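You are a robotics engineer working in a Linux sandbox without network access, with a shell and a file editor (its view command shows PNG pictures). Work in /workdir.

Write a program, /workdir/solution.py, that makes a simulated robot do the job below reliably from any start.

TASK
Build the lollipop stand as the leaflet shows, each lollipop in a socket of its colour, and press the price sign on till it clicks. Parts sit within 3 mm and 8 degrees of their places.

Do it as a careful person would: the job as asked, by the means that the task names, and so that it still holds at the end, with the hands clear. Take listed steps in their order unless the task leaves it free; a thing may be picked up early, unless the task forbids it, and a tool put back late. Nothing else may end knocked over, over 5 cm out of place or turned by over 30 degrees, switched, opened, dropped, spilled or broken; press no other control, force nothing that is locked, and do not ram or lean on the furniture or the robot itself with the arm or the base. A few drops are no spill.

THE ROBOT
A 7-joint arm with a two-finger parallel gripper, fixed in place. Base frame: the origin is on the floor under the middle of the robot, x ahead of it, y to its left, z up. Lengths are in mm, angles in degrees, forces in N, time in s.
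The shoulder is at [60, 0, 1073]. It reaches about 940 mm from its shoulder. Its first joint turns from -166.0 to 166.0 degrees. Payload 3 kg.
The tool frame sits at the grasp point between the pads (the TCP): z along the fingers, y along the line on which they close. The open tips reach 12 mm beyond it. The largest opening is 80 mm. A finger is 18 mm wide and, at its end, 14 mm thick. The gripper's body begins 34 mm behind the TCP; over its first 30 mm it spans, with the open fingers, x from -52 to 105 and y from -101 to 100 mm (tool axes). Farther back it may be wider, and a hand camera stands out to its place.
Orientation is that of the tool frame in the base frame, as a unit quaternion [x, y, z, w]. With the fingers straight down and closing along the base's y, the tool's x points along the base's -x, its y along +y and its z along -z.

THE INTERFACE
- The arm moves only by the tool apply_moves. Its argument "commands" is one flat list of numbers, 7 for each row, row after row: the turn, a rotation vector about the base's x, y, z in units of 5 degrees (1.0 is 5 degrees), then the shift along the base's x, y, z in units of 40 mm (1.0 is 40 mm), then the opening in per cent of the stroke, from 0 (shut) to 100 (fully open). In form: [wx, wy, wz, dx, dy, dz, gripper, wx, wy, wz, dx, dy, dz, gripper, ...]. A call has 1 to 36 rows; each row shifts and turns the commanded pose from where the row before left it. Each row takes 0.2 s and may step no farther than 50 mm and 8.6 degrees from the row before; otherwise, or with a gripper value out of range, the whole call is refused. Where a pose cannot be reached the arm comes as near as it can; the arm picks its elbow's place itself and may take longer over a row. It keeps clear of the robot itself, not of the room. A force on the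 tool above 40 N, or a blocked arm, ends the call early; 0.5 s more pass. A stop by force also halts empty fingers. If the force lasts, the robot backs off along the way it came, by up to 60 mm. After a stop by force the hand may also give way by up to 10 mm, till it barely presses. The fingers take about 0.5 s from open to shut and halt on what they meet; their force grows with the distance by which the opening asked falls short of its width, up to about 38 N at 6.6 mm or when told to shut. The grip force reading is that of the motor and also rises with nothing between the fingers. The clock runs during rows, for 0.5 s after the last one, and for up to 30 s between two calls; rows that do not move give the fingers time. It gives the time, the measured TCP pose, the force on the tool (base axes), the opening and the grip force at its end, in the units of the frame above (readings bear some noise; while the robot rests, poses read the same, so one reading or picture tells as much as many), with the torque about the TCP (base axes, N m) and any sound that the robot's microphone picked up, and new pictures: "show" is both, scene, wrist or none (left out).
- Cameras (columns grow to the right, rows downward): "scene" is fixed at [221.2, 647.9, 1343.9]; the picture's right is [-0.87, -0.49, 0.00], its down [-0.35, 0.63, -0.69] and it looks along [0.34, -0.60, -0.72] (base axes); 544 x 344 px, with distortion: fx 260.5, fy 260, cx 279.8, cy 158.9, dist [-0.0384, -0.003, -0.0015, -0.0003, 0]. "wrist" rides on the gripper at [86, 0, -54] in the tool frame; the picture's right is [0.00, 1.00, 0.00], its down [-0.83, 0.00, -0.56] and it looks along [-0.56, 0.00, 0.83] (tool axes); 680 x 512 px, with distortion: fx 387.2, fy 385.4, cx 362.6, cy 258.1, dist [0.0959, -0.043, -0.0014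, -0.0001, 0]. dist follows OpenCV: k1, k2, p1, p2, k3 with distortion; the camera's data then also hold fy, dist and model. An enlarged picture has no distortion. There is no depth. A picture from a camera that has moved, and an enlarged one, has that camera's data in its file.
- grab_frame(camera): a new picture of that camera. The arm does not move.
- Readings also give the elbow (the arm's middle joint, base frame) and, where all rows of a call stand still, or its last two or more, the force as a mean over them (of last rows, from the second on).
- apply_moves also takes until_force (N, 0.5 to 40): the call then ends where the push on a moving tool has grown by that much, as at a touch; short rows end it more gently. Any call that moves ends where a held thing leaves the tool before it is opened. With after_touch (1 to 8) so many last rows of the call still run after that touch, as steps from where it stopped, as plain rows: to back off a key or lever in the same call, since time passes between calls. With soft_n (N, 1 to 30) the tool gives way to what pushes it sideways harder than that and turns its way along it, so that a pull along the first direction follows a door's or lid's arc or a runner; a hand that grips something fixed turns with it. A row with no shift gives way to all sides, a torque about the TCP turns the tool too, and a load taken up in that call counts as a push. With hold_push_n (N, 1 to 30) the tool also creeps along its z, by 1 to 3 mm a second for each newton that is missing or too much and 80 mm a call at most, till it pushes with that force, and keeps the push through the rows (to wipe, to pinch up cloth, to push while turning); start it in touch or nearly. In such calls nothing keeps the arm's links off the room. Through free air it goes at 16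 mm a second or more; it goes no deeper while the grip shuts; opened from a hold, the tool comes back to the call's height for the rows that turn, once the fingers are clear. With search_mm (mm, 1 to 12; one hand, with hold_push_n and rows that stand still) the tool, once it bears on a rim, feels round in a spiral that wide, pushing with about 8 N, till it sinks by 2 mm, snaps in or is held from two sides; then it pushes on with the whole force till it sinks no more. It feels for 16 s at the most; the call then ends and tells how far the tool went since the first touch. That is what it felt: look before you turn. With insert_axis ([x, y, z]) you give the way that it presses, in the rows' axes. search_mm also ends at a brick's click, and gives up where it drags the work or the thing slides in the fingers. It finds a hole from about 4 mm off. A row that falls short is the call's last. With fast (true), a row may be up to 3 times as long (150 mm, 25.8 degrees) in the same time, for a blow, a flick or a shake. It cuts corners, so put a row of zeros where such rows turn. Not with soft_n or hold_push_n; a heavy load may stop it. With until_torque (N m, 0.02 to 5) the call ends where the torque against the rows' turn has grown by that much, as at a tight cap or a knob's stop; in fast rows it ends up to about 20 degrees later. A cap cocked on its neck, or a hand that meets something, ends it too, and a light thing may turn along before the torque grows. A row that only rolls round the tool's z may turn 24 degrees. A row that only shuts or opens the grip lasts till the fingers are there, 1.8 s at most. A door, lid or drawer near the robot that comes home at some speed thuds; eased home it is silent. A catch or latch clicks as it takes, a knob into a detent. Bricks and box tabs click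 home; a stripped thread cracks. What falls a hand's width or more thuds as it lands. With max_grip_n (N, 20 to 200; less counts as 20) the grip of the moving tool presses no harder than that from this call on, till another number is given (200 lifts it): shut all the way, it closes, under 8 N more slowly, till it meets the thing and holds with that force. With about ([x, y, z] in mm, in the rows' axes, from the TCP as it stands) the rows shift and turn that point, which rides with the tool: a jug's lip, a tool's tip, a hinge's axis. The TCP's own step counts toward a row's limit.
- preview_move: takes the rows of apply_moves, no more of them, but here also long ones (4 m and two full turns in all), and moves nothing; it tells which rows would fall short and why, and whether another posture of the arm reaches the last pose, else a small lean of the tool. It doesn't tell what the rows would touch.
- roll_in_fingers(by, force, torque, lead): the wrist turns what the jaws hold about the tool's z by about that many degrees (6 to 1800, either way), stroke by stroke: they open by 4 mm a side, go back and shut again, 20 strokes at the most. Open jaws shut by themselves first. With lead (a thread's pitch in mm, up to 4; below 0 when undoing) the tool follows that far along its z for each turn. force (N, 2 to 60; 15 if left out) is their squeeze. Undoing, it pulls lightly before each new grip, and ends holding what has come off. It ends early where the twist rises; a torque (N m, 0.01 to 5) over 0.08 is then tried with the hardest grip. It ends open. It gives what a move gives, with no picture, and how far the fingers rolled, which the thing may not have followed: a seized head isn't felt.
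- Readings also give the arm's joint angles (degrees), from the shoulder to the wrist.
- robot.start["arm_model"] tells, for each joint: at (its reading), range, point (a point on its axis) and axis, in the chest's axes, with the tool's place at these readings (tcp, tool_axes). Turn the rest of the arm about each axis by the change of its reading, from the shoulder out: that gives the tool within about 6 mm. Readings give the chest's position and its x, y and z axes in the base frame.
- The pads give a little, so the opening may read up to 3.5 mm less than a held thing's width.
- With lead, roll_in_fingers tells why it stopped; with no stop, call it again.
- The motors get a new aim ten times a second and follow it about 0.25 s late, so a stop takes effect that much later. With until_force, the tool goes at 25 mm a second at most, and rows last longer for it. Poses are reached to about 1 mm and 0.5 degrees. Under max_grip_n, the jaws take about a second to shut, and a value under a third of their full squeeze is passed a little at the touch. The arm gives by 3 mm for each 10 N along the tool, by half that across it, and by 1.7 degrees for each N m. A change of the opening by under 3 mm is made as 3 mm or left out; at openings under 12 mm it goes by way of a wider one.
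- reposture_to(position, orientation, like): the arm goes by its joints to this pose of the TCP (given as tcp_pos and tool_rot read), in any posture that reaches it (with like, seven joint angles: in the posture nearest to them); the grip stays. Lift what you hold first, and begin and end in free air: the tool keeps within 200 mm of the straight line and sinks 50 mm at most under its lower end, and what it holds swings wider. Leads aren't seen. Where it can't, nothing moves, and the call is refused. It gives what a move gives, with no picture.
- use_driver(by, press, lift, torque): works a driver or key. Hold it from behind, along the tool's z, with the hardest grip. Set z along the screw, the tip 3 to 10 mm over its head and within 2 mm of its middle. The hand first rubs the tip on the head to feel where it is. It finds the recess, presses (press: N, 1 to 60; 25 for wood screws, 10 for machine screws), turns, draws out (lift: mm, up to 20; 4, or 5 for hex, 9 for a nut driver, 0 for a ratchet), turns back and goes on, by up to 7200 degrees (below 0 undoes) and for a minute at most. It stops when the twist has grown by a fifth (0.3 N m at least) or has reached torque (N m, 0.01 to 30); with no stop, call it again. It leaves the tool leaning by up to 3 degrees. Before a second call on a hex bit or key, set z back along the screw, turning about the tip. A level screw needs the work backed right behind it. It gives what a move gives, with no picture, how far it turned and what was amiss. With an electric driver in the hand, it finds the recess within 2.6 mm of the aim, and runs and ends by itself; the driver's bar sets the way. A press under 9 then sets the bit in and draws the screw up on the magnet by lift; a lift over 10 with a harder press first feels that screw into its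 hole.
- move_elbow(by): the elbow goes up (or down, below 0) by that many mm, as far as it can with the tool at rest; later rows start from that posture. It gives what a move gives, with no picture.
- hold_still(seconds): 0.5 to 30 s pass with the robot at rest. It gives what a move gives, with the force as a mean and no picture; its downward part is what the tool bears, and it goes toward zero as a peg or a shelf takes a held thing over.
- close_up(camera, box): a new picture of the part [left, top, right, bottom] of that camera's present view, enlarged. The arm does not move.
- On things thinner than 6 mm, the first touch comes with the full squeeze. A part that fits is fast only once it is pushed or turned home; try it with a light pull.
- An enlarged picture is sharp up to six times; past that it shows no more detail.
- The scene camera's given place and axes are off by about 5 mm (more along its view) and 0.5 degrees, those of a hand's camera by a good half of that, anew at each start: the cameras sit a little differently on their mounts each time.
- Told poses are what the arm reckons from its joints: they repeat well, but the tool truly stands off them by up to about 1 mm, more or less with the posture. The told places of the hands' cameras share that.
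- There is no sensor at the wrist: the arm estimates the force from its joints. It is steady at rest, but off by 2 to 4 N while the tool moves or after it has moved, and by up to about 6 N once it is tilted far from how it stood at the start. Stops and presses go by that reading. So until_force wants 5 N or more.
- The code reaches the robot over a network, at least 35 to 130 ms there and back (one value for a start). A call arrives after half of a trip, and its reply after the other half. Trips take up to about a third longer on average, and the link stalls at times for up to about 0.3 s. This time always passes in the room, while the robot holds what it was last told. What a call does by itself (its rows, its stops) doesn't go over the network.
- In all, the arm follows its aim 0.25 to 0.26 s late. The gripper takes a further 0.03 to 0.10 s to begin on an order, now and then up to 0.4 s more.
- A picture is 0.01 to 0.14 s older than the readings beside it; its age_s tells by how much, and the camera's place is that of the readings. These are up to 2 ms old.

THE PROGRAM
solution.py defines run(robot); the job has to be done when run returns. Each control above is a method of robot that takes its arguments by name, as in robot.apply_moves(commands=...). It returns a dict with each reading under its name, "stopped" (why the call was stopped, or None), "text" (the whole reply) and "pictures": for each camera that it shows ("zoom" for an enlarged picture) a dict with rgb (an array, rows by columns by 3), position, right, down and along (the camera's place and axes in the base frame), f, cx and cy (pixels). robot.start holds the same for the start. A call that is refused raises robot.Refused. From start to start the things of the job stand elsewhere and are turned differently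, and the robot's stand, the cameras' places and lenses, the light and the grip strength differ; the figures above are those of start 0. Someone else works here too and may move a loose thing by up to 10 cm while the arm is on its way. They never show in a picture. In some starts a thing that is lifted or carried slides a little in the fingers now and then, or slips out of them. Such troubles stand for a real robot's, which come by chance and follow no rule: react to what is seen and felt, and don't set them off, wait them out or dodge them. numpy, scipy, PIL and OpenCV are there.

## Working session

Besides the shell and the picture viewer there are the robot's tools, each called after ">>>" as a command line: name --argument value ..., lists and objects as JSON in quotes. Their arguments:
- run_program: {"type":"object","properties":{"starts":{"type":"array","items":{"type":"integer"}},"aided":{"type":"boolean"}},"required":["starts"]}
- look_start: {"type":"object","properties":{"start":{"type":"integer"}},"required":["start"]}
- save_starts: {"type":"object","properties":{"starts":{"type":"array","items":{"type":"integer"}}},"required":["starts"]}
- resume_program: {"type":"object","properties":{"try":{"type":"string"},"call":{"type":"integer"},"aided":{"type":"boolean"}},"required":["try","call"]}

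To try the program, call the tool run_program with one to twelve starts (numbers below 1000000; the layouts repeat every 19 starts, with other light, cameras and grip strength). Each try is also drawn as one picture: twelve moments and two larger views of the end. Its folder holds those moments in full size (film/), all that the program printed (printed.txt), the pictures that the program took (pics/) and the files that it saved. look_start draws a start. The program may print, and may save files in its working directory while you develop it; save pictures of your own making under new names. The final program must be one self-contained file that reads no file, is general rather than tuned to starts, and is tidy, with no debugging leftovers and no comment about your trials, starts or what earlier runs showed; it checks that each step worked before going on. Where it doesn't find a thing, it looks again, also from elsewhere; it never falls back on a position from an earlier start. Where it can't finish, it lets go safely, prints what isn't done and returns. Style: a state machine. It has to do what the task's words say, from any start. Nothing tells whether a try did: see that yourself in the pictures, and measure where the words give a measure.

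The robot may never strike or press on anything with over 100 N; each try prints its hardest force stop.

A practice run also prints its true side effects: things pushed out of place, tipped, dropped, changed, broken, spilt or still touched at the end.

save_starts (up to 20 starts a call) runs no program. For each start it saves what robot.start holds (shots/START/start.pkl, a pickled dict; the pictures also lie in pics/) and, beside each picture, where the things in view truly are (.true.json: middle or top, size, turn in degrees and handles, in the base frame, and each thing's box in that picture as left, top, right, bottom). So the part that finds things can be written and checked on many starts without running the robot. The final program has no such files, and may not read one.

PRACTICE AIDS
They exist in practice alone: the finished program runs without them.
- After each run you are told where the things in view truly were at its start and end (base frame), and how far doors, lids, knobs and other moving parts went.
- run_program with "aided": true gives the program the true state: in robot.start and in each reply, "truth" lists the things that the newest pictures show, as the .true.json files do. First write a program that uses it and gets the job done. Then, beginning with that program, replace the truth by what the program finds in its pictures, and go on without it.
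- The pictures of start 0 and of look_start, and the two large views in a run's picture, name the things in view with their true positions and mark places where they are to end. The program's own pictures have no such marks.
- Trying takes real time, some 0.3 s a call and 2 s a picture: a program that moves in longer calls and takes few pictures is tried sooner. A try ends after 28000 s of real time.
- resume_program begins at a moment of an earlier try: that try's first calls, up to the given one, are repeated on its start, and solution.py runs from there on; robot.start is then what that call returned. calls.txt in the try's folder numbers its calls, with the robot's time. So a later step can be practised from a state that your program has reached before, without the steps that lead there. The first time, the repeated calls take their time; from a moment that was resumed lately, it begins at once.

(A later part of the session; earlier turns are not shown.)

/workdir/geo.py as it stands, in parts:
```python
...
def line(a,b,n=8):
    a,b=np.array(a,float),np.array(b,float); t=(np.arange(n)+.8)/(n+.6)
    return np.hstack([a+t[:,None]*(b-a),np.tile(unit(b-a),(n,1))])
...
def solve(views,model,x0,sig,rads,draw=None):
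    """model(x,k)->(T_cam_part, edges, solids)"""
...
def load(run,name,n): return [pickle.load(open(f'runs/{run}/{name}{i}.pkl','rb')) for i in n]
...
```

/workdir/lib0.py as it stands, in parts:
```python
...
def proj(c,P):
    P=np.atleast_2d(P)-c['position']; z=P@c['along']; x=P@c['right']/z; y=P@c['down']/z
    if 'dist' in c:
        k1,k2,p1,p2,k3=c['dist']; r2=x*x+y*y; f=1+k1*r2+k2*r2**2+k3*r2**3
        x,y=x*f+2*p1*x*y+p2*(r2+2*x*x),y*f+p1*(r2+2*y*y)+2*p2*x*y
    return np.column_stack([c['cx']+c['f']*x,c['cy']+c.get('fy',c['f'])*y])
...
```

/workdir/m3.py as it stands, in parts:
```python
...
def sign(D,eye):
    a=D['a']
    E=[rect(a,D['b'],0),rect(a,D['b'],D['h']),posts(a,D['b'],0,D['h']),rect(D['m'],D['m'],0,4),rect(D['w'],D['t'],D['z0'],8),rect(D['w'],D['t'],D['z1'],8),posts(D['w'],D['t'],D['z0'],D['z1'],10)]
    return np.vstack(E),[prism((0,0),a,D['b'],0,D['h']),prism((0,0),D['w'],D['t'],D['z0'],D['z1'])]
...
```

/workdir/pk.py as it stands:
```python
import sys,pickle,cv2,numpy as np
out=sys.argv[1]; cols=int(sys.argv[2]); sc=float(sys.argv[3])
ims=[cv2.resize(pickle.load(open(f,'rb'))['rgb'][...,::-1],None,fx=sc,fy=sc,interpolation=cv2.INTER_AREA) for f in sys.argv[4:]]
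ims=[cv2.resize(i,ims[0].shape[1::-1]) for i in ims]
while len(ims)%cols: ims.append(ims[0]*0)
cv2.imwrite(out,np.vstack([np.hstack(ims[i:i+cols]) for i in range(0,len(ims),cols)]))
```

```bash
cd /workdir && mkdir -p data && for s in $(seq 0 18); do d=$(ls -d runs/01[234]_start$s); ln -sfn ../$d data/$s; done; python - <<'E'
import pickle,cv2,numpy as np,glob
tiles=[]
for s in range(19):
    H=np.zeros((100,360))
    for n in ('f80','ro0','ro1','ro2'):
        im=pickle.load(open(f'data/{s}/{n}.pkl','rb'))['rgb'].astype(np.float32)/255
        h=cv2.cvtColor(cv2.GaussianBlur(im,(0,0),.8),cv2.COLOR_RGB2HSV); m=h[...,2]>.1
        H+=np.histogram2d(h[...,1][m]*100,(h[...,0][m]+40)%360,(100,360),((0,100),(0,360)))[0]
    t=cv2.applyColorMap((np.clip(np.log1p(H)/7,0,1)*255).astype(np.uint8)[::-1],cv2.COLORMAP_INFERNO)
    t=cv2.resize(t[:,:300],(400,150),interpolation=cv2.INTER_NEAREST)
    for hh in range(-30,260,30): cv2.putText(t,str(hh),(int((hh+40)*4/3)-6,10),0,.3,(255,255,255)); cv2.line(t,(int((hh+40)*4/3),12),(int((hh+40)*4/3),150),(70,70,70))
    for ss in (25,50,75): cv2.line(t,(0,int(150-ss*1.5)),(400,int(150-ss*1.5)),(70,70,70))
    cv2.putText(t,str(s),(380,30),0,.4,(0,255,0)); tiles.append(t)
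tiles.append(tiles[0]*0)
cv2.imwrite('tmp/a.png',np.vstack([np.hstack(tiles[i:i+4]) for i in range(0,20,4)]))
E
python pk.py tmp/b.png 5 0.48 data/{0..18}/f80.pkl
```

```text
(no output)
```

View /workdir/tmp/a.png

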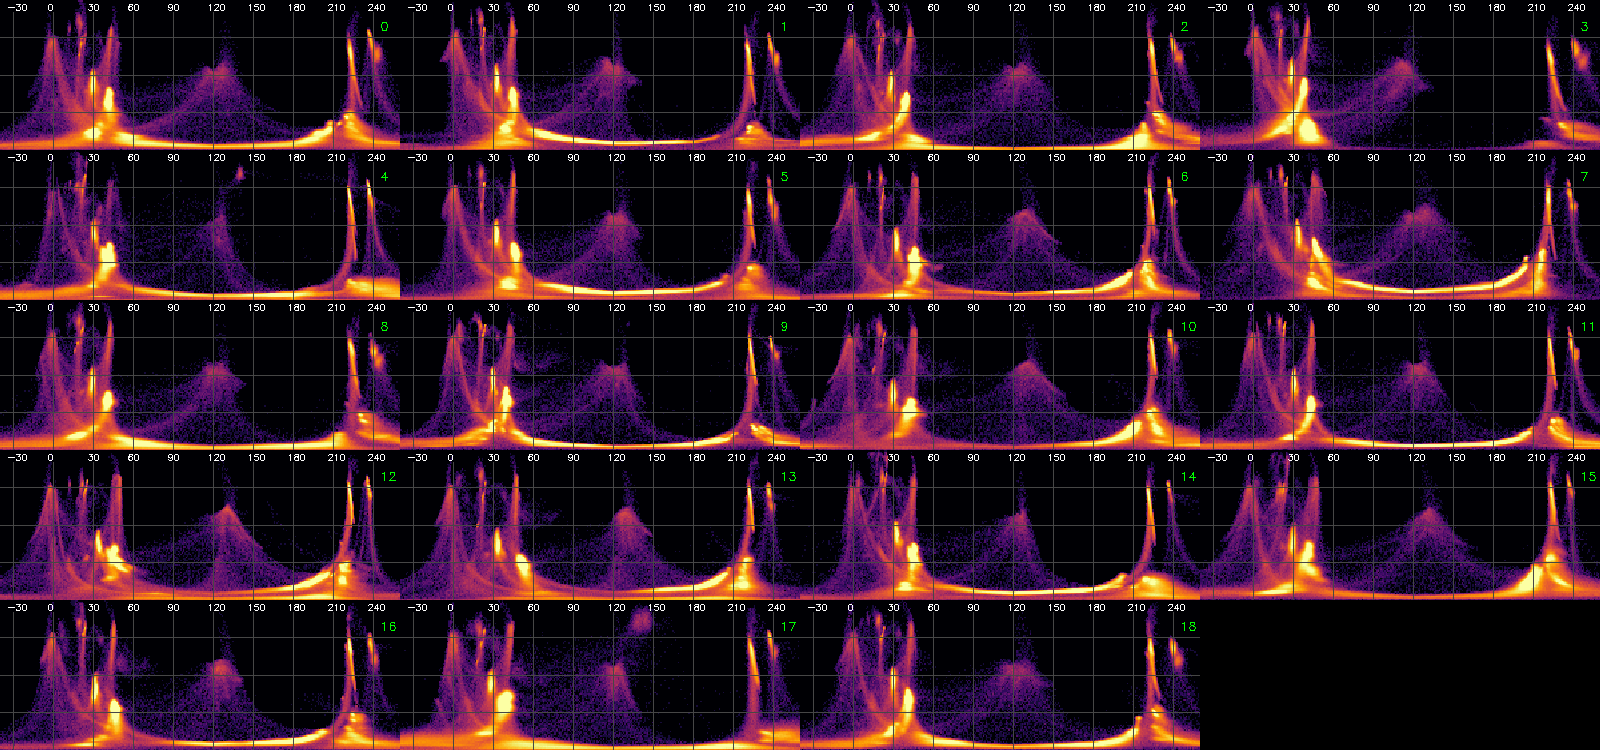

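View /workdir/tmp/b.png

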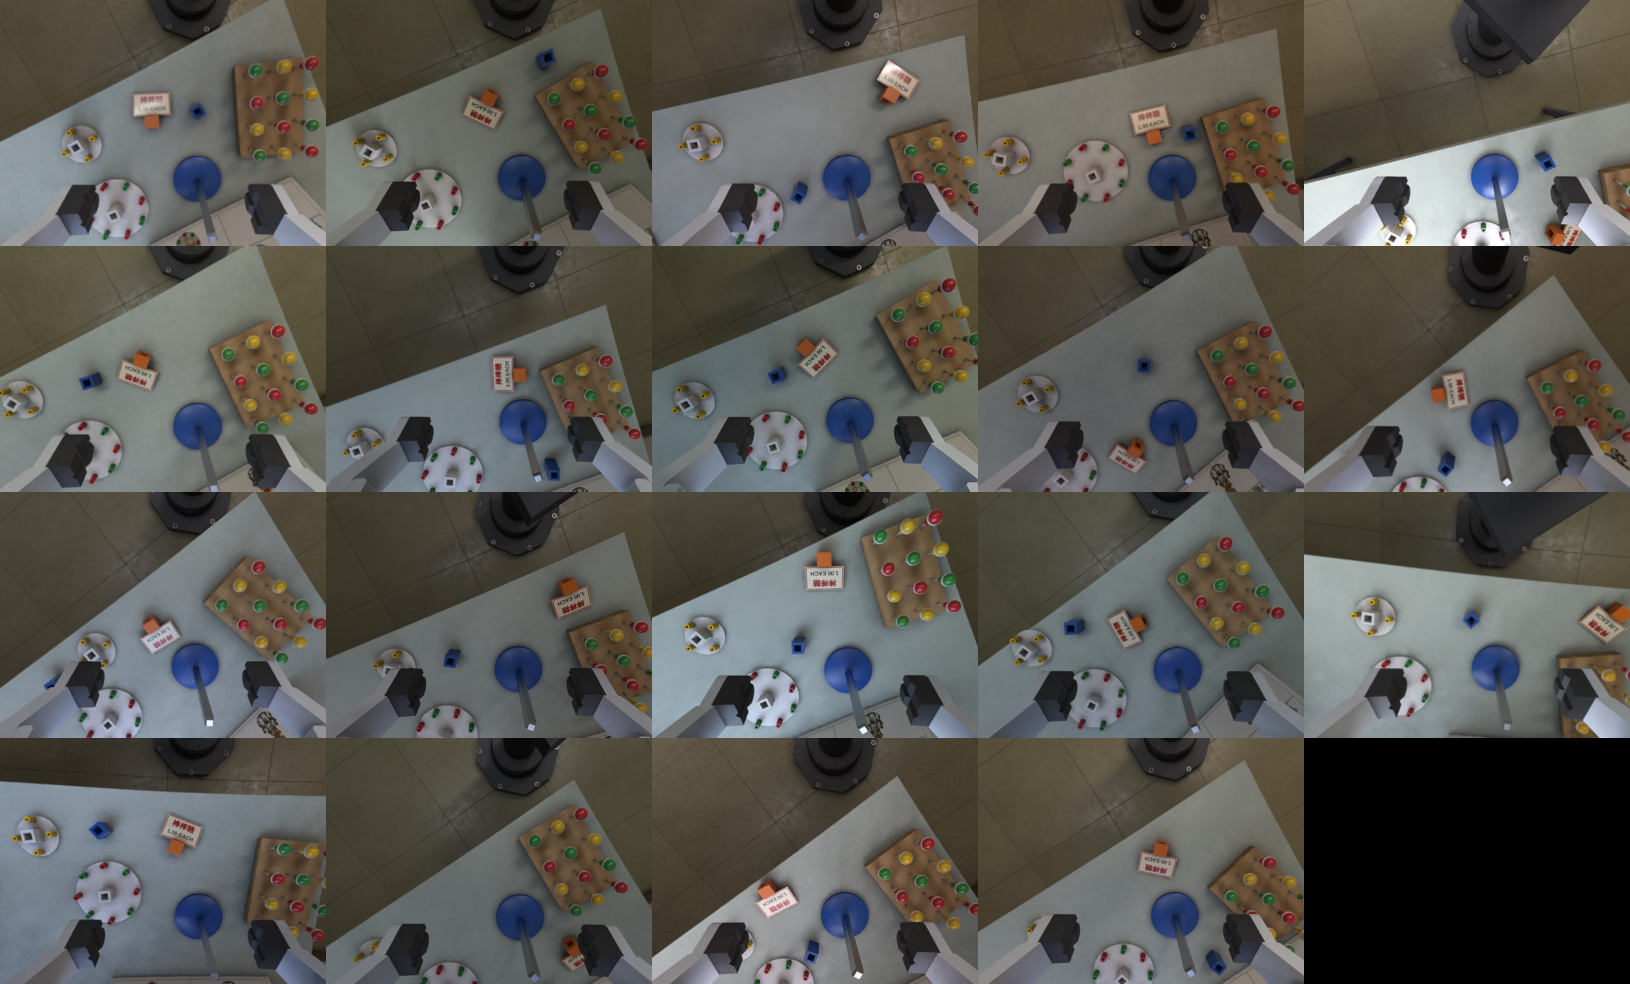

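```bash
mkdir -p /workdir/src && cd /workdir && cat > src/10_geometry.py <<'E'
"""Builds the lollipop stand: wheels, lollipops, spacer and price sign on the foot's pole.

Lengths are in mm and angles in degrees. A pose is a 4x4 matrix, in the base frame unless
its name or comment says otherwise. Things are found by fitting the edges of their shapes
to pictures of the wrist camera; `Job` at the end of the file is the state machine.
"""
import copy
import itertools
from collections import namedtuple
from functools import lru_cache

import cv2
import numpy as np
from numpy.linalg import inv, norm
from scipy.ndimage import gaussian_filter1d
from scipy.spatial import ConvexHull
from scipy.spatial.transform import Rotation

# ---------------------------------------------------------------------------- geometry

UP = np.array([0.0, 0.0, 1.0])


def unit(vectors):
    return vectors / (norm(vectors, axis=-1, keepdims=True) + 1e-12)


def frame(rotation, position):
    pose = np.eye(4)
    pose[:3, :3], pose[:3, 3] = rotation, position
    return pose


def shift(x=0.0, y=0.0, z=0.0):
    return frame(np.eye(3), (x, y, z))


def turn(axis, angle):
    return frame(Rotation.from_euler(axis, angle, degrees=True).as_matrix(), 0)


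def twist(six):
    """The pose given by a shift (first three) and a rotation vector (last three)."""
    return frame(Rotation.from_rotvec(np.radians(six[3:])).as_matrix(), six[:3])


def apply(pose, points):
    return np.asarray(points, float) @ pose[:3, :3].T + pose[:3, 3]


def heading(vector):
    return np.degrees(np.arctan2(vector[1], vector[0]))


def level(angle):
    """The level unit vector with that heading."""
    return turn("z", angle)[:3, 0]


def wrap(angle, period=360.0):
    return (angle + period / 2) % period - period / 2


def lean(pose):
    """The angle between a pose's z axis and the vertical."""
    return np.degrees(np.arccos(np.clip(pose[2, 2], -1, 1)))


def distance(a, b):
    return norm(a[:3, 3] - b[:3, 3])


def rotation_between(a, b):
    """The rotation vector, in base axes, that turns pose a into pose b."""
    return Rotation.from_matrix(b[:3, :3] @ a[:3, :3].T).as_rotvec(degrees=True)

E
cat > src/20_shapes.py <<'E'

# ---------------------------------------------------------------------------- shapes

# Hue, tolerance of the hue, least and greatest saturation.
COLOURS = {
    "red": (-3, 16, 0.42, 2.0),
    "green": (125, 36, 0.27, 2.0),
    "yellow": (49, 14, 0.52, 2.0),
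    "blue": (219, 13, 0.44, 2.0),
    "orange": (21, 9, 0.62, 2.0),
    "wood": (30, 8, 0.34, 0.70),
}
ANY = "any"  # A piece whose edges are sought by contrast alone.
BULK = "bulk"  # A piece that hides and blocks, but whose edges aren't sought.


def box(x, y, z):
    return np.array(list(itertools.product(x, y, z)), float)


def lathe(profile, sides=24):
    """Corners of the body that a list of (radius, height) sweeps round z."""
    angles = (np.arange(sides) + 0.5) * 2 * np.pi / sides
    return np.array([(r * np.cos(a), r * np.sin(a), z) for r, z in profile for a in angles])


def square(profile):
    """Corners of the square column with a list of (half width, height)."""
    return lathe([(half * np.sqrt(2), z) for half, z in profile], 4)


class Shape:
    """A rigid thing made of convex pieces, each given as (corners, colour)."""

    def __init__(self, pieces):
        self.pieces = pieces
        self.hulls = []
        samples = []
        for index, (corners, colour) in enumerate(pieces):
            hull = ConvexHull(corners)
            middle = corners.mean(0)
            planes = np.unique(hull.equations.round(5), axis=0)
            self.hulls.append((planes, middle, norm(corners - middle, axis=1).max()))
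            code = list(COLOURS).index(colour) if colour in COLOURS else -1 - (colour == BULK)
            samples += [np.r_[row, index, code] for row in self._edge_samples(hull)]
        samples = np.array(samples)
        self.points, self.tangents, self.face_a, self.face_b = np.split(samples[:, :12], 4, 1)
        self.spacing = samples[:, 12]
        self.piece, self.colour = samples[:, 13:].astype(int).T
        self.rank = np.arange(len(samples)) * 0.618034 % 1
        self.middle = (self.points.min(0) + self.points.max(0)) / 2
        self.radius = norm(self.points - self.middle, axis=1).max()
        self.cloud = self.points[np.unique(self.points // 7, axis=0, return_index=True)[1]]

    @staticmethod
    def _edge_samples(hull):
        """Points about 1 mm apart on a hull's edges, with direction, faces and spacing."""
        normals = hull.equations[:, :3]
        for face, neighbours in enumerate(hull.neighbors):
            for opposite, other in enumerate(neighbours):
                if other > face and normals[face] @ normals[other] < 0.9995:
                    a, b = hull.points[np.delete(hull.simplices[face], opposite)]
                    length = norm(b - a)
                    count = int(np.ceil(length))
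                    rest = np.r_[(b - a) / length, normals[face], normals[other], length / count]
                    for i in range(count):
                        yield np.r_[a + (b - a) * (i + 0.5) / count, rest]

    def edges_seen_from(self, eye):
        """Indices of the samples on outlines and creases, and the colour inside each."""
        sight = eye - self.points
        front_a = (self.face_a * sight).sum(1) > 0
        front_b = (self.face_b * sight).sum(1) > 0
        outline = front_a != front_b
        crease = front_a & front_b & ((self.face_a * self.face_b).sum(1) < 0.9)
        chosen = np.flatnonzero((outline | crease) & (self.colour > -2))
        return chosen, np.where(outline[chosen], self.colour[chosen], -1)

    def hides(self, points, eye, margin, owners=None):
        """Which points the shape, grown by the margin, hides from the eye (own frame)."""
        hidden = np.zeros(len(points), bool)
        sight = eye - points
        rays = unit(sight)
        for index, (planes, middle, radius) in enumerate(self.hulls):
            near = ~hidden & (norm(np.cross(rays, middle - eye), axis=1) < radius + margin)
            if owners is not None:
                near &= owners != index
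            if not near.any():
                continue
            room = margin - planes[:, 3] - points[near] @ planes[:, :3].T
            pace = sight[near] @ planes[:, :3].T + 1e-9
            enters = np.where(pace < 0, room / pace, 0).max(1)
            leaves = np.where(pace > 0, room / pace, 1).min(1)
            hidden[near] = np.maximum(enters, 0) < np.minimum(leaves, 1)
        return hidden


POLE_TOP = 205.0
LARGE_SEAT = 21.5  # Heights of the parts' undersides on the stand, above the table.
SPACER_SEAT = LARGE_SEAT + 35
SMALL_SEAT = SPACER_SEAT + 45
SIGN_SEAT = 186.0
SOCKET_TOP = 25.0  # Above a wheel's underside.
SOCKET_FLOOR = 5.0
STICK = 75.5  # From a lollipop's tip to the middle of its ball, which is its origin.
BALL_IN_BLOCK = 81.5
LARGE_SOCKETS = [(colour, turn("z", 45 * i) @ shift(72)) for i, colour in
                 enumerate(["red", "green"] * 4)]
SMALL_SOCKETS = [("yellow", turn("z", 90 * i) @ shift(38)) for i in range(4)]


def socket_pieces(colour):
    return [(lathe([(7.5, SOCKET_FLOOR), (6.5, SOCKET_TOP)]), colour)]


def wheel_shape(radius, sockets):
    pieces = [(lathe([(radius, 0), (radius, 5)], 32), BULK), (square([(14, 5), (14, 35)]), ANY)]
    for colour, place in sockets:
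        pieces += [(apply(place, corners), c) for corners, c in socket_pieces(colour)]
    return Shape(pieces)


def lollipop_shape(colour, radius=12.0, band=(12.7, 2.2), stick=2.0, length=STICK):
    arc = np.linspace(np.arcsin(band[1] / radius), 1.45, 9)
    dome = lathe(zip(radius * np.cos(arc), radius * np.sin(arc)))
    return Shape([
        (dome, colour),
        (dome * [1, 1, -1], colour),
        (lathe([(band[0], -band[1]), (band[0], band[1])]), BULK),
        (lathe([(3, -11), (7.5, -24)], 12), BULK),
        (lathe([(stick, -24), (stick, 1.2 - length), (stick / 2, -length)], 16), ANY),
    ])


def sign_shape(cap=16.0, shoulder=28.0, neck=(13.0, 32.0), plate=(45.0, 2.0, 32.0, 86.0)):
    """Origin under the cap, z up the sign, x along its plate."""
    half, thick, low, high = plate
    return Shape([
        (square([(cap, 0), (cap, shoulder), neck]), "orange"),
        (box((-half, half), (-thick, thick), (low, high)), ANY),
    ])


@lru_cache(maxsize=64)
def fingers(width, pad=(8.8, 9.0, -7.0, 10.5), thick=14.0):
    """Both fingers at an opening, in the tool frame."""
    half, depth, back, tip = pad
    beam = np.vstack([box((-half, half), (depth, thick), (back,)),
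                      box((-10.5, 10.5), (22, 36), (-36,))])
    finger = [(box((-half, half), (0, depth), (back, tip)), ANY),
              (box((-half, half), (depth, thick), (back, tip)), ANY), (beam, BULK)]
    return Shape([((corners + [0, width / 2, 0]) * [1, side, 1], colour)
                  for corners, colour in finger for side in (1, -1)])


def disc_pieces(profile=((62, 0), (62, 8), (60, 10.5), (35, 17.5), (10, 21.5))):
    return [(lathe(profile, 48), "blue")]


POLE_CORNERS = square([(7, 20), (7, POLE_TOP - 4), (4.8, POLE_TOP)])
DISC = Shape(disc_pieces() + [(lathe([(9, 20), (9, POLE_TOP)], 12), BULK)])
FOOT = Shape(disc_pieces() + [(POLE_CORNERS, ANY)])
LARGE_WHEEL = wheel_shape(82, LARGE_SOCKETS)
SMALL_WHEEL = wheel_shape(48, SMALL_SOCKETS)
SPACER = Shape([(square([(14, 0), (14, 45)]), "blue")])
SIGN = sign_shape()
BLOCK = Shape([(box((-72, 72), (-108, 108), (0, 24)), "wood")])
LOLLIPOP = {colour: lollipop_shape(colour) for colour in ("red", "green", "yellow")}
SIGN_LYING = shift(z=22.6) @ turn("z", 90) @ turn("x", 103.9)  # Plate towards +x.

E
cat > src/30_vision.py <<'E'

# ---------------------------------------------------------------------------- vision

Fit = namedtuple("Fit", "pose score seen")  # score: share of the seen edges that matched
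NO_FIT = Fit(None, 0.0, 0.0)


def camera_pose(picture):
    axes = np.column_stack([picture["right"], picture["down"], picture["along"]])
    return frame(Rotation.from_matrix(axes).as_matrix(), picture["position"])


def colour_shares(rgb):
    """How much each pixel is of each of the COLOURS, from 0 to 1."""
    hsv = cv2.cvtColor(rgb / 255, cv2.COLOR_RGB2HSV)
    hue, saturation, value = hsv[..., :1], hsv[..., 1:2], hsv[..., 2:]
    middle, tolerance, least, most = np.float32(list(COLOURS.values())).T
    inside = np.minimum((tolerance - np.abs(wrap(hue - middle))) / 4,
                        np.minimum(saturation - least, most - saturation) / 0.12)
    return np.clip(np.minimum(inside, (value - 0.05) / 0.04) + 0.5, 0, 1)


class View:
    """A picture of the wrist camera, with the camera's pose and what hides its sight."""

    def __init__(self, picture, pose, blockers=()):
        self.rgb = np.float32(picture["rgb"])
        self.pose = pose
        self.blockers = list(blockers)
        self.focal = np.array([picture["f"], picture.get("fy", picture["f"])])
        self.centre = np.array([picture["cx"], picture["cy"]])
        self.distortion = np.array(picture.get("dist", np.zeros(5)), float)
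        self.size = np.array(self.rgb.shape[1::-1])

    def project(self, points):
        """Pixels of points, and the pixels per mm there."""
        local = apply(inv(self.pose), np.atleast_2d(points))
        depth = np.maximum(local[:, 2], 1)
        x, y = np.clip(local[:, :2].T / depth, -1.3, 1.3)
        k1, k2, p1, p2, k3 = self.distortion
        r2 = x * x + y * y
        radial = 1 + r2 * (k1 + r2 * (k2 + r2 * k3))
        bent = np.column_stack([x * radial + 2 * p1 * x * y + p2 * (r2 + 2 * x * x),
                                y * radial + 2 * p2 * x * y + p1 * (r2 + 2 * y * y)])
        return bent * self.focal + self.centre, self.focal[0] / depth

    def shows(self, pixels, border=4):
        return ((pixels > border) & (pixels < self.size - 1 - border)).all(1)

    def rays(self, pixels):
        bent = (np.reshape(pixels, (-1, 1, 2)) - self.centre) / self.focal
        flat = cv2.undistortPoints(bent, np.eye(3), self.distortion)[:, 0]
        return np.column_stack([flat, np.ones(len(flat))]) @ self.pose[:3, :3].T

    def at_height(self, pixels, height):
        rays = self.rays(pixels)
        drop = (self.pose[2, 3] - height) / np.maximum(-rays[:, 2:], 1e-3)
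        return self.pose[:3, 3] + rays * drop

    def hidden(self, points, blockers=()):
        hidden = np.zeros(len(points), bool)
        for shape, pose in self.blockers + list(blockers):
            own = inv(pose)
            eye, local = apply(own, self.pose[:3, 3]), apply(own, points)
            miss = norm(np.cross(unit(local - eye), shape.middle - eye), axis=1)
            near = np.flatnonzero(~hidden & (miss < shape.radius + 1))
            if len(near):
                hidden[near] = shape.hides(local[near], eye, 0.8)
        return hidden

    def patches(self, colour):
        """The outlines of the picture's patches of a colour, in pixels."""
        if not hasattr(self, "shares"):
            self.shares = colour_shares(cv2.GaussianBlur(self.rgb, (0, 0), 0.7))
        mask = np.uint8(self.shares[..., list(COLOURS).index(colour)] > 0.5)
        outlines = cv2.findContours(mask, cv2.RETR_EXTERNAL, cv2.CHAIN_APPROX_SIMPLE)[0]
        return [np.float64(cv2.convexHull(o)[:, 0]) for o in outlines if cv2.contourArea(o) > 8]

    def spots(self, colour, height, least, most):
        """Middles, at a height, of the patches whose width in mm lies within the limits."""
        found = []
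        for outline in self.patches(colour):
            moments = cv2.moments(np.float32(outline))
            pixel = np.array([moments["m10"], moments["m01"]]) / moments["m00"]
            point = self.at_height(pixel, height)[0]
            width = (2 * np.sqrt(moments["m00"] / np.pi) + 1) / self.project(point)[1][0]
            if least < width < most:
                found.append(point)
        return np.reshape(found, (-1, 3))

    def visible_edges(self, shape, pose, blockers):
        """The shape's edge samples that the picture should show, about 3 pixels apart."""
        eye = apply(inv(pose), self.pose[:3, 3])
        chosen, colours = shape.edges_seen_from(eye)
        points = apply(pose, shape.points[chosen])
        pixels, scale = self.project(points)
        slant = norm(np.cross(unit(shape.points[chosen] - eye), shape.tangents[chosen]), axis=1)
        keep = self.shows(pixels) & (shape.rank[chosen] < shape.spacing[chosen] * scale * slant / 3)
        keep[keep] = ~shape.hides(shape.points[chosen[keep]], eye, -0.1, shape.piece[chosen[keep]])
        keep[keep] = ~self.hidden(points[keep], blockers)
        return chosen[keep], colours[keep]

    def nearest_edges(self, pixels, normals, colours, reach):
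        """Pixels along each normal to the likeliest edge, and that edge's quality (0 to 1)."""
        step = max(0.5, reach / 10)
        offsets = np.arange(-24, 25) * step
        line = pixels[:, None] + offsets[:, None] * normals[:, None]
        along = normals[:, None, ::-1] * [1.2, -1.2]
        profile = sum(cv2.remap(self.rgb, np.float32(line + k * along), None, cv2.INTER_LINEAR,
                                borderMode=cv2.BORDER_REPLICATE) for k in (-2, -1, 0, 1, 2)) / 5
        blur = max(0.7, 1 / step)
        change = norm(gaussian_filter1d(profile, blur, axis=1, order=1), axis=2) * blur * 2.5
        contrast = change / (gaussian_filter1d(profile.mean(2), 3, axis=1) + 20)
        quality = contrast ** 2 / (contrast ** 2 + 0.07 ** 2)
        rows = np.arange(len(pixels))
        share = colour_shares(profile)[rows, :, np.maximum(colours, 0)]
        side = int(np.ceil(2.5 / step))
        border = np.roll(share, side, 1) - np.roll(share, -side, 1)
        quality *= np.where(colours[:, None] < 0, 1, np.clip(1.5 * border, 0, 1))
        peaks = (change >= np.roll(change, 1, 1)) & (change > np.roll(change, -1, 1))
        merit = peaks * quality * contrast ** 0.3 * np.exp(-0.5 * (offsets / reach) ** 2)
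        best = merit[:, side:-side].argmax(1) + side
        before, peak, after = (change[rows, best + k] for k in (-1, 0, 1))
        fine = np.clip(0.5 * (before - after) / (before - 2 * peak + after - 1e-9), -1, 1)
        return offsets[best] + step * fine, quality[rows, best] * peaks[rows, best]

    def compare(self, shape, pose, edges, reach):
        """Per edge sample: its place, the direction in which the picture measures it, the
        gap in mm to the picture's edge, that edge's quality, and the pixels per mm."""
        chosen, colours = edges
        points = apply(pose, shape.points[chosen])
        across = unit(np.cross(points - self.pose[:3, 3], shape.tangents[chosen] @ pose[:3, :3].T))
        outward = (shape.face_a[chosen] + shape.face_b[chosen]) @ pose[:3, :3].T
        across *= np.where((across * outward).sum(1) < 0, -1, 1)[:, None]
        pixels = self.project(points)[0]
        tangent = unit(self.project(points + 0.1 * shape.tangents[chosen] @ pose[:3, :3].T)[0] - pixels)
        normals = tangent[:, ::-1] * [1, -1]
        scale = ((self.project(points + 0.1 * across)[0] - pixels) * normals).sum(1) * 10
        normals, scale = normals * np.sign(scale)[:, None], np.abs(scale) + 1e-6
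        gaps, quality = self.nearest_edges(pixels, normals, colours, max(1.5, reach * scale.mean()))
        return points, across, gaps / scale, quality, scale


def align(shape, guess, views, spread, reach, blockers=(), pivot=None, start=np.zeros(6)):
    """Fits a shape to the views, looking for its edges up to `reach` mm from the guess.

    `spread` is how far the guess may be off along and about the axes of the pivot, which
    by default are the base's axes at the shape's origin.
    """
    pivot = shift(*guess[:3, 3]) if pivot is None else pivot
    stiffness = 1 / np.square(spread)
    offset = np.array(start, float)
    for radius in np.geomspace(reach, 0.3, 5):
        pose = pivot @ twist(offset) @ inv(pivot) @ guess
        seen = [(view, view.visible_edges(shape, pose, blockers)) for view in views]
        seen = [(view, edges) for view, edges in seen if len(edges[0]) > 5]
        if not seen:
            return NO_FIT
        for _ in range(2):
            found = zip(*(view.compare(shape, pose, edges, radius) for view, edges in seen))
            points, across, gaps, quality, scale = map(np.concatenate, found)
            arms = np.cross(points - apply(pivot, offset[:3]), across)
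            slopes = np.hstack([across @ pivot[:3, :3], np.radians(arms @ pivot[:3, :3])])
            noise = np.hypot(0.2, 1 / scale)
            weights = quality / noise ** 2 / (1 + (gaps / np.maximum(0.7 * radius, noise)) ** 2) ** 2
            offset += np.linalg.solve(np.diag(stiffness) + slopes.T * weights @ slopes,
                                      slopes.T @ (weights * gaps) - stiffness * offset)
            pose = pivot @ twist(offset) @ inv(pivot) @ guess
    matched = quality * np.exp(-0.5 * (gaps / noise) ** 2)
    return Fit(pose, matched.mean(), len(matched))


def best_of(fits):
    return max(fits, key=lambda fit: fit.score, default=NO_FIT)

E
cat > build.sh <<'E'
#!/bin/sh
cd /workdir && cat src/[0-9]*.py > built.py
E
chmod +x build.sh && ./build.sh && cat > dev.py <<'E'
from built import *
import pickle,time,json
np.set_printoptions(suppress=True,precision=2,linewidth=170)
def ld(p): return pickle.load(open(p if p.endswith('.pkl') else p+'.pkl','rb'))
def truth(s):
    d={}
    for i in range(5):
        t=ld(f'data/{s}/sv{i}')['truth']; t=t['things'] if isinstance(t,dict) else t
        for x in t or []:
            d[(x['name'],tuple(np.round(x['centre'][:2])))]=x
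    return list(d.values())
def overlay(view,items,blockers=(),gain=1.3,box=None,z=1):
    im=np.clip(view.rgb*gain,0,255).astype(np.uint8)
    if z!=1: im=cv2.resize(im,None,fx=z,fy=z,interpolation=cv2.INTER_CUBIC)
    for shape,pose in items:
        e=view.visible_edges(shape,pose,blockers)
        if len(e[0])<2: continue
        P,a,g,q,sc=view.compare(shape,pose,e,.3); ok=q*np.exp(-.5*(g/np.hypot(.2,1/sc))**2)>.4
        for p,o in zip(view.project(P)[0],ok):
            cv2.circle(im,tuple(int(v) for v in np.round(((p+.5)*z-.5)*8)),8,(0,255,255) if o else (255,0,255),-1,cv2.LINE_AA,3)
    return im
def save(name,ims,cols=3,sc=1):
    ims=[cv2.resize(i,(int(ims[0].shape[1]*sc),int(ims[0].shape[0]*sc)),interpolation=cv2.INTER_AREA) for i in ims]
    while len(ims)%cols: ims.append(ims[0]*0)
    cv2.imwrite(name,np.vstack([np.hstack(ims[i:i+cols]) for i in range(0,len(ims),cols)])[...,::-1])
def six(T): return np.r_[T[:3,3],Rotation.from_matrix(T[:3,:3]).as_rotvec(degrees=True)]
E
cat > t1.py <<'E'
# ground-truth hand-eye per start from multi-view fits of the parts
from dev import *
SH={'lollipop stand foot':DISC,'large socket wheel':LARGE_WHEEL,'small socket wheel':SMALL_WHEEL,'square spacer':SPACER}
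out={}
for s in range(19):
    pics=[ld(f'data/{s}/{n}') for n in 'sv0 sv1 sv2 sv3 sv4 lf0 lf1 f80 ro0 ro1 ro2'.split()]
    th=[(SH[t['name']],shift(t['centre'][0],t['centre'][1],740)@turn('z',t['yaw'])) for t in truth(s) if t['name'] in SH]
    x=np.zeros(6+3*len(th)); V=[View(p,camera_pose(p)) for p in pics]
    for rad in (8,8,6,5,4,3,2,1.5,1,1,1,1):
        sig=np.r_[[6]*3,[.6]*3,np.tile([.5,.5,.5],len(th))]; H=np.diag(1/sig**2); G=-x/sig**2; sc=[]
        for p,v in zip(pics,V):
            v.pose=camera_pose(p)@twist(x[:6]); v.blockers=[(fingers(84),frame(p['R'],p['tcp']))]
            for k,(sh,P0) in enumerate(th):
                d=x[6+3*k:9+3*k]; P=shift(d[0],d[1])@P0@turn('z',d[2]); e=v.visible_edges(sh,P,[])
                if len(e[0])<8: continue
                pts,a,g,q,scl=v.compare(sh,P,e,rad); R=v.pose[:3,:3]
                J=np.zeros((len(g),len(x))); J[:,:3]=-a@R; J[:,3:6]=-np.radians(np.cross(pts-v.pose[:3,3],a)@R)
                J[:,6+3*k:8+3*k]=a[:,:2]; J[:,8+3*k]=np.radians(np.cross(pts-P[:3,3],a)[:,2])
                w=q*scl**2/(1+(g/max(.7*rad,1))**2)**2/4; H+=J.T*w@J; G+=J.T@(w*g); sc.append(np.mean(q*np.exp(-.5*(g*scl)**2)))
        x+=np.linalg.solve(H,G)
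    print(s,x[:6],np.round(np.median(sc),2),np.abs(x[6:]).max().round(2)); out[s]=x[:6]
print(np.sqrt(np.diag(inv(H)))[:6]); a=np.array(list(out.values())); print(a.mean(0),a.std(0))
pickle.dump(out,open('tmp/he.pkl','wb'))
E
time python t1.py
```

```text
0 [ 2.01 -1.83  1.64  0.02 -0.2   0.2 ] 0.69 0.5
1 [4.24 0.24 0.26 0.01 0.08 0.15] 0.75 0.84
2 [-0.79 -1.27 -0.82  0.06  0.02  0.18] 0.78 0.76
3 [ 0.7  -1.37  2.02 -0.29  0.32  0.01] 0.69 0.96
4 [-1.44  1.01 -1.75 -0.09 -0.03  0.07] 0.69 0.64
5 [ 3.5  -0.46  7.95  0.22 -0.4   0.1 ] 0.72 1.14
6 [-0.35  2.34 -7.12 -0.1  -0.04 -0.02] 0.75 0.42
7 [ 0.96  3.92 -1.47 -0.32  0.12  0.11] 0.78 0.55
8 [-0.82  2.72 -2.58  0.11  0.14  0.02] 0.76 0.67
9 [-0.86  0.82  1.97 -0.09  0.49 -0.23] 0.71 0.96
10 [ 0.11  4.86 -2.96 -0.34  0.1  -0.08] 0.76 0.44
11 [ 1.71  2.46 -1.25  0.25  0.15  0.12] 0.8 0.61
12 [-0.51 -1.12  2.06  0.02 -0.01  0.03] 0.77 0.78
13 [ 0.24  1.09  1.8  -0.04  0.05 -0.14] 0.75 0.88
14 [-1.04  2.18  2.47 -0.13 -0.14  0.03] 0.7 1.7
15 [-0.79 -0.81 -0.29  0.05 -0.15 -0.11] 0.75 0.74
16 [-1.88 -2.99  3.83 -0.13  0.18 -0.39] 0.75 0.97
17 [ 1.71 -1.72  3.42 -0.4   0.14  0.04] 0.75 0.59
18 [ 0.27  2.41 -0.38 -0.01 -0.    0.01] 0.77 1.04
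[0.36 0.45 0.25 0.05 0.04 0.03]
[ 0.37  0.66  0.46 -0.06  0.04  0.01] [1.6  2.1  3.11 0.17 0.19 0.14]
real	0m41.758s
user	0m41.341s
sys	0m0.316s
```

```bash
cd /workdir && cat > t2.py <<'E'
from dev import *
he=pickle.load(open('tmp/he.pkl','rb'))
ims=[]
for s in (0,5):
  for n in ('f80a','f80b','f12'):
    p=ld(f'data/{s}/{n}'); M=inv(frame(p['R'],p['tcp']))@camera_pose(p)
    v=View(p,M@twist(he[s])); F=fingers(p['width'])
    fit=align(F,np.eye(4),[v],[1,1,1,.1,.1,.1],1.5); print(s,n,six(M),six(fit.pose),fit.score)
    ims.append(overlay(v,[(F,fit.pose)],gain=1.8))
save('tmp/a.png',ims,3,.8)
for s in range(19):
    d=pickle.load(open(f'shots/{s}/start.pkl','rb')); T=frame(Rotation.from_quat(d['tool_rot']).as_matrix(),d['tcp_pos']); M=inv(T)@camera_pose(d['pictures']['wrist']); w=d['pictures']['wrist']
    print(s,six(M),w['f'],w['cx'],w['cy'],w['rgb'].shape,np.round(w['dist'],3),d['tcp_pos'])
E
python t2.py
```

```text
0 f80a [ 86.53   0.57 -54.54 -26.71 -26.75  87.11] [ 0.5   0.89  1.23  0.04  0.03 -0.01] 0.5295568338122292
0 f80b [ 86.53   0.57 -54.54 -26.72 -26.75  87.11] [-0.84  1.32  2.16 -0.    0.02  0.02] 0.4617885428624007
0 f12 [ 86.55   0.55 -54.53 -26.8  -26.7   87.14] [ 1.56  0.92  0.52  0.01  0.04 -0.04] 0.5525176936172413
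5 f80a [ 86.53   0.37 -54.78 -26.85 -26.85  86.97] [-1.9   1.13  1.46  0.04  0.02  0.01] 0.6152988487734288
5 f80b [ 86.49   0.46 -54.8  -26.84 -26.87  86.96] [-0.96  0.29  1.06 -0.04  0.02  0.01] 0.4801958836022077
5 f12 [ 86.39   0.16 -54.61 -26.89 -26.74  87.09] [-1.28  0.65  1.34 -0.02  0.06  0.01] 0.5217374990406823
0 [ 86.5    0.2  -54.3  -26.76 -26.79  87.08] 387.2 362.6 258.1 (512, 680, 3) [ 0.1  -0.04 -0.   -0.    0.  ] [524.1, -70.6, 1043.9]
1 [ 86.19   0.36 -54.57 -26.76 -26.75  87.11] 387.2 362.6 258.1 (512, 680, 3) [ 0.1  -0.04 -0.   -0.    0.  ] [487.9, 91.5, 1044.1]
2 [ 86.3    0.3  -54.5  -26.95 -26.73  87.05] 387.2 362.6 258.1 (512, 680, 3) [ 0.1  -0.04 -0.   -0.    0.  ] [119.8, 525.7, 1005.1]
3 [ 86.8    0.03 -54.5  -26.85 -26.81  87.1 ] 387.2 362.6 258.1 (512, 680, 3) [ 0.1  -0.04 -0.   -0.    0.  ] [401.3, 87.1, 1102.8]
4 [ 86.7    0.3  -54.5  -26.7  -26.84  87.02] 387.2 362.6 258.1 (512, 680, 3) [ 0.1  -0.04 -0.   -0.    0.  ] [304.1, 392.4, 1092.1]
5 [ 86.69   0.51 -54.77 -26.85 -26.78  87.01] 387.2 362.6 258.1 (512, 680, 3) [ 0.1  -0.04 -0.   -0.    0.  ] [363.3, 310.1, 1064.4]
6 [ 86.6    0.47 -54.5  -26.67 -26.83  87.17] 387.2 362.6 258.1 (512, 680, 3) [ 0.1  -0.04 -0.   -0.    0.  ] [-156.4, 473.0, 1093.1]
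7 [ 86.4    0.41 -54.5  -26.7  -26.8   87.02] 387.2 362.6 258.1 (512, 680, 3) [ 0.1  -0.04 -0.   -0.    0.  ] [149.0, 399.1, 1043.8]
8 [ 86.59   0.27 -54.37 -26.77 -26.75  87.11] 387.2 362.6 258.1 (512, 680, 3) [ 0.1  -0.04 -0.   -0.    0.  ] [402.0, 272.4, 1061.5]
9 [ 86.6    0.2  -54.4  -26.73 -26.8   87.16] 387.2 362.6 258.1 (512, 680, 3) [ 0.1  -0.04 -0.   -0.    0.  ] [439.9, 65.8, 1062.2]
10 [ 86.8    0.5  -54.2  -26.81 -26.8   87.12] 387.2 362.6 258.1 (512, 680, 3) [ 0.1  -0.04 -0.   -0.    0.  ] [521.0, -20.4, 1097.6]
11 [ 86.8    0.2  -54.6  -26.92 -26.78  87.02] 387.2 362.6 258.1 (512, 680, 3) [ 0.1  -0.04 -0.   -0.    0.  ] [377.0, 306.2, 1006.8]
12 [ 86.6    0.4  -54.4  -26.77 -26.76  87.07] 387.2 362.6 258.1 (512, 680, 3) [ 0.1  -0.04 -0.   -0.    0.  ] [144.8, 451.2, 1108.9]
13 [ 86.7    0.5  -54.4  -26.78 -26.76  87.03] 387.2 362.6 258.1 (512, 680, 3) [ 0.1  -0.04 -0.   -0.    0.  ] [506.3, -1.6, 1015.2]
14 [ 86.81   0.49 -54.53 -26.73 -26.71  87.13] 387.2 362.6 258.1 (512, 680, 3) [ 0.1  -0.04 -0.   -0.    0.  ] [400.8, 137.7, 1103.3]
15 [ 86.5    0.4  -54.6  -26.79 -26.76  87.13] 387.2 362.6 258.1 (512, 680, 3) [ 0.1  -0.04 -0.   -0.    0.  ] [-5.4, 532.7, 1037.9]
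16 [ 86.6    0.5  -54.4  -26.72 -26.77  87.16] 387.2 362.6 258.1 (512, 680, 3) [ 0.1  -0.04 -0.   -0.    0.  ] [330.2, 412.2, 1070.4]
17 [ 86.3    0.5  -54.8  -26.76 -26.73  87.17] 387.2 362.6 258.1 (512, 680, 3) [ 0.1  -0.04 -0.   -0.    0.  ] [463.6, -159.8, 1010.2]
18 [ 86.61   0.49 -54.43 -26.86 -26.85  87.07] 387.2 362.6 258.1 (512, 680, 3) [ 0.1  -0.04 -0.   -0.    0.  ] [211.5, 348.4, 1026.7]
```

View /workdir/tmp/a.png

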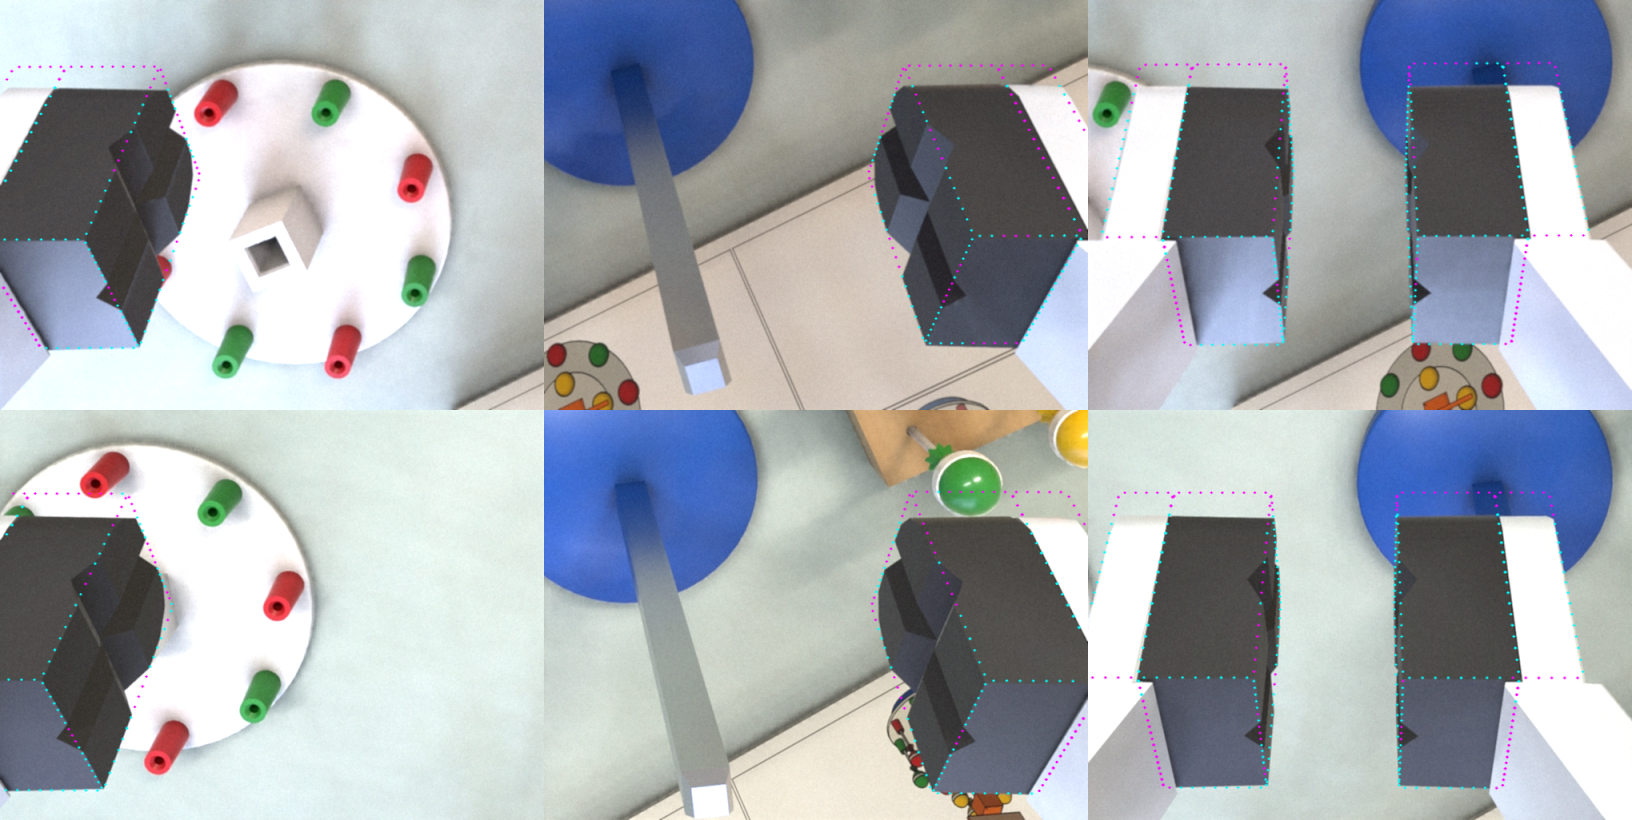

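```bash
cd /workdir && cat > t2.py <<'E'
from dev import *
he=pickle.load(open('tmp/he.pkl','rb'))
MOUNT=twist(np.array([86.55,.37,-54.5,-26.78,-26.78,87.09]))
def fing(width,D):
    half,inner,depth,back,tip,thick,d2,tip2=D
    beam=np.vstack([box((-half,half),(d2,thick),(back,)),box((-10.5,10.5),(22,36),(-36,))])
    f=[(box((-half,half),(inner,depth),(back,tip)),ANY),(box((-half,half),(depth,thick),(back+1,tip)),ANY),(beam,BULK)]
    return Shape([((c+[0,width/2,0])*[1,s,1],k) for c,k in f for s in(1,-1)])
D=np.array([8.8,0,9,-5.7,8.6,13.5,7.5,9.]); X={s:np.r_[he[s],0,0,0] for s in range(19)}
P={s:[ld(f'data/{s}/{n}') for n in('f80a','f80b','f12')] for s in X}; V={s:[View(p,MOUNT) for p in P[s]] for s in X}
def run(rads,sig,free):
  global D
  for rad in rads:
    n=6+9*19; H=np.zeros((n,n)); G=np.zeros(n); H[:6,:6]=np.eye(6)*(1 if free else 1e9); sc=[]
    for s in X:
        i=6+9*s; H[i:i+9,i:i+9]+=np.diag(1/sig**2); G[i:i+9]+=(np.r_[he[s],0,0,0]-X[s])/sig**2
        for k,(p,v) in enumerate(zip(P[s],V[s])):
            v.pose=MOUNT@twist(X[s][:6]); w=p['width']+X[s][6+(k==2)]; F=fing(w,D); e=v.visible_edges(F,np.eye(4),[])
            q0=F.points[e[0]]; keep=~((abs(q0[:,2]-D[3])<.01)&(abs(abs(q0[:,1])-w/2-D[2])<.01))&(abs(q0[:,2]-D[3]-1)>.01)&(abs(abs(q0[:,1])-w/2-D[1])>.01); e=(e[0][keep],e[1][keep])
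            pts,a,g,q,scl=v.compare(F,np.eye(4),e,rad); R=v.pose[:3,:3]; J=np.zeros((len(g),n))
            J[:,i:i+3]=-a@R; J[:,i+3:i+6]=-np.radians(np.cross(pts-v.pose[:3,3],a)@R); sy=np.sign(pts[:,1]); y=abs(pts[:,1])-w/2
            J[:,i+6+(k==2)]=a[:,1]*sy/2
            J[:,0]=a[:,0]*np.sign(pts[:,0])*(abs(abs(pts[:,0])-D[0])<.01)
            for j in(1,2,5): J[:,j]=a[:,1]*sy*(abs(y-D[j])<.01)
            for j in(3,4): J[:,j]=a[:,2]*(abs(pts[:,2]-D[j])<.01)
            W=q/.1**2/(1+(g/max(.7*rad,.1))**2)**2; H+=J.T*W@J; G+=J.T@(W*g); sc.append(np.median(abs(g)))
    d=np.linalg.solve(H,G); D[:6]+=d[:6]
    for s in X: X[s]+=d[6+9*s:15+9*s]
    print(D,np.mean(sc).round(3))
run((2,1.5,1,.7,.5,.3,.2),np.r_[[.5]*3,[.07]*3,.05,.05,.05],1)
A=np.array([X[s][:6]-he[s] for s in X]); print(A.mean(0),A.std(0))
run((.3,.2,.2),np.r_[[5]*3,[.5]*3,.05,.05,.05],0)
A=np.array([X[s][:6]-he[s] for s in X]); print(A.mean(0),A.std(0)); print(A)
ims=[overlay(v,[(fing(p['width'],D),np.eye(4))],gain=1.8) for s in(0,5) for p,v in zip(P[s],V[s])]; save('tmp/a.png',ims,3,.8)
E
time python t2.py
```

```text
[ 8.78  0.    9.44 -5.75  9.31 14.26  7.5   9.  ] 0.442
[ 8.77  0.    9.45 -5.73  9.4  14.27  7.5   9.  ] 0.05
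[ 8.77  0.    9.44 -5.72  9.43 14.27  7.5   9.  ] 0.036
[ 8.77  0.    9.44 -5.72  9.43 14.26  7.5   9.  ] 0.036
[ 8.78  0.    9.44 -5.72  9.43 14.26  7.5   9.  ] 0.034
[ 8.79  0.    9.43 -5.73  9.41 14.26  7.5   9.  ] 0.032
[ 8.8   0.    9.43 -5.73  9.39 14.25  7.5   9.  ] 0.029
[-0.34 -0.32 -0.22  0.02 -0.02  0.01] [0.33 0.57 0.62 0.03 0.03 0.05]
[ 8.8   0.    9.43 -5.73  9.39 14.25  7.5   9.  ] 0.028
[ 8.8   0.    9.43 -5.73  9.39 14.25  7.5   9.  ] 0.026
[ 8.8   0.    9.43 -5.73  9.39 14.25  7.5   9.  ] 0.025
[-0.34 -0.28 -0.23  0.04 -0.02  0.01] [0.38 0.71 0.58 0.13 0.06 0.06]
[[-0.75  0.26  0.04  0.09  0.03  0.04]
 [-0.19 -0.93  0.1  -0.07 -0.03 -0.09]
 [-0.77 -1.2  -0.82 -0.15  0.07 -0.05]
 [-0.32 -0.37 -0.48 -0.02 -0.06  0.1 ]
 [-0.12  0.29 -0.03  0.15 -0.03 -0.01]
 [-0.95 -1.86 -1.94 -0.26  0.09 -0.07]
 [-0.05  0.72 -0.15  0.26 -0.05  0.01]
 [-0.47 -0.1  -0.62  0.14  0.02  0.02]
 [-0.43 -1.35 -0.49 -0.14  0.03 -0.06]
 [ 0.76 -0.12  0.69  0.06 -0.21  0.16]
 [-0.16 -0.75 -0.71  0.13 -0.09  0.01]
 [-0.36 -0.76 -0.8   0.    0.03 -0.09]
 [-0.28 -0.01 -0.23  0.03 -0.04  0.03]
 [ 0.21 -0.11  0.36  0.05 -0.06  0.01]
 [-0.3   0.54  0.29  0.23 -0.02 -0.02]
 [-0.63 -0.15 -0.16  0.04  0.01  0.06]
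 [-0.8   0.97 -0.05  0.12  0.    0.07]
 [-0.54 -0.04  0.25  0.03 -0.03  0.04]
 [-0.27 -0.43  0.36  0.07 -0.03  0.01]]
real	0m11.555s
user	0m21.735s
sys	0m0.284s
```

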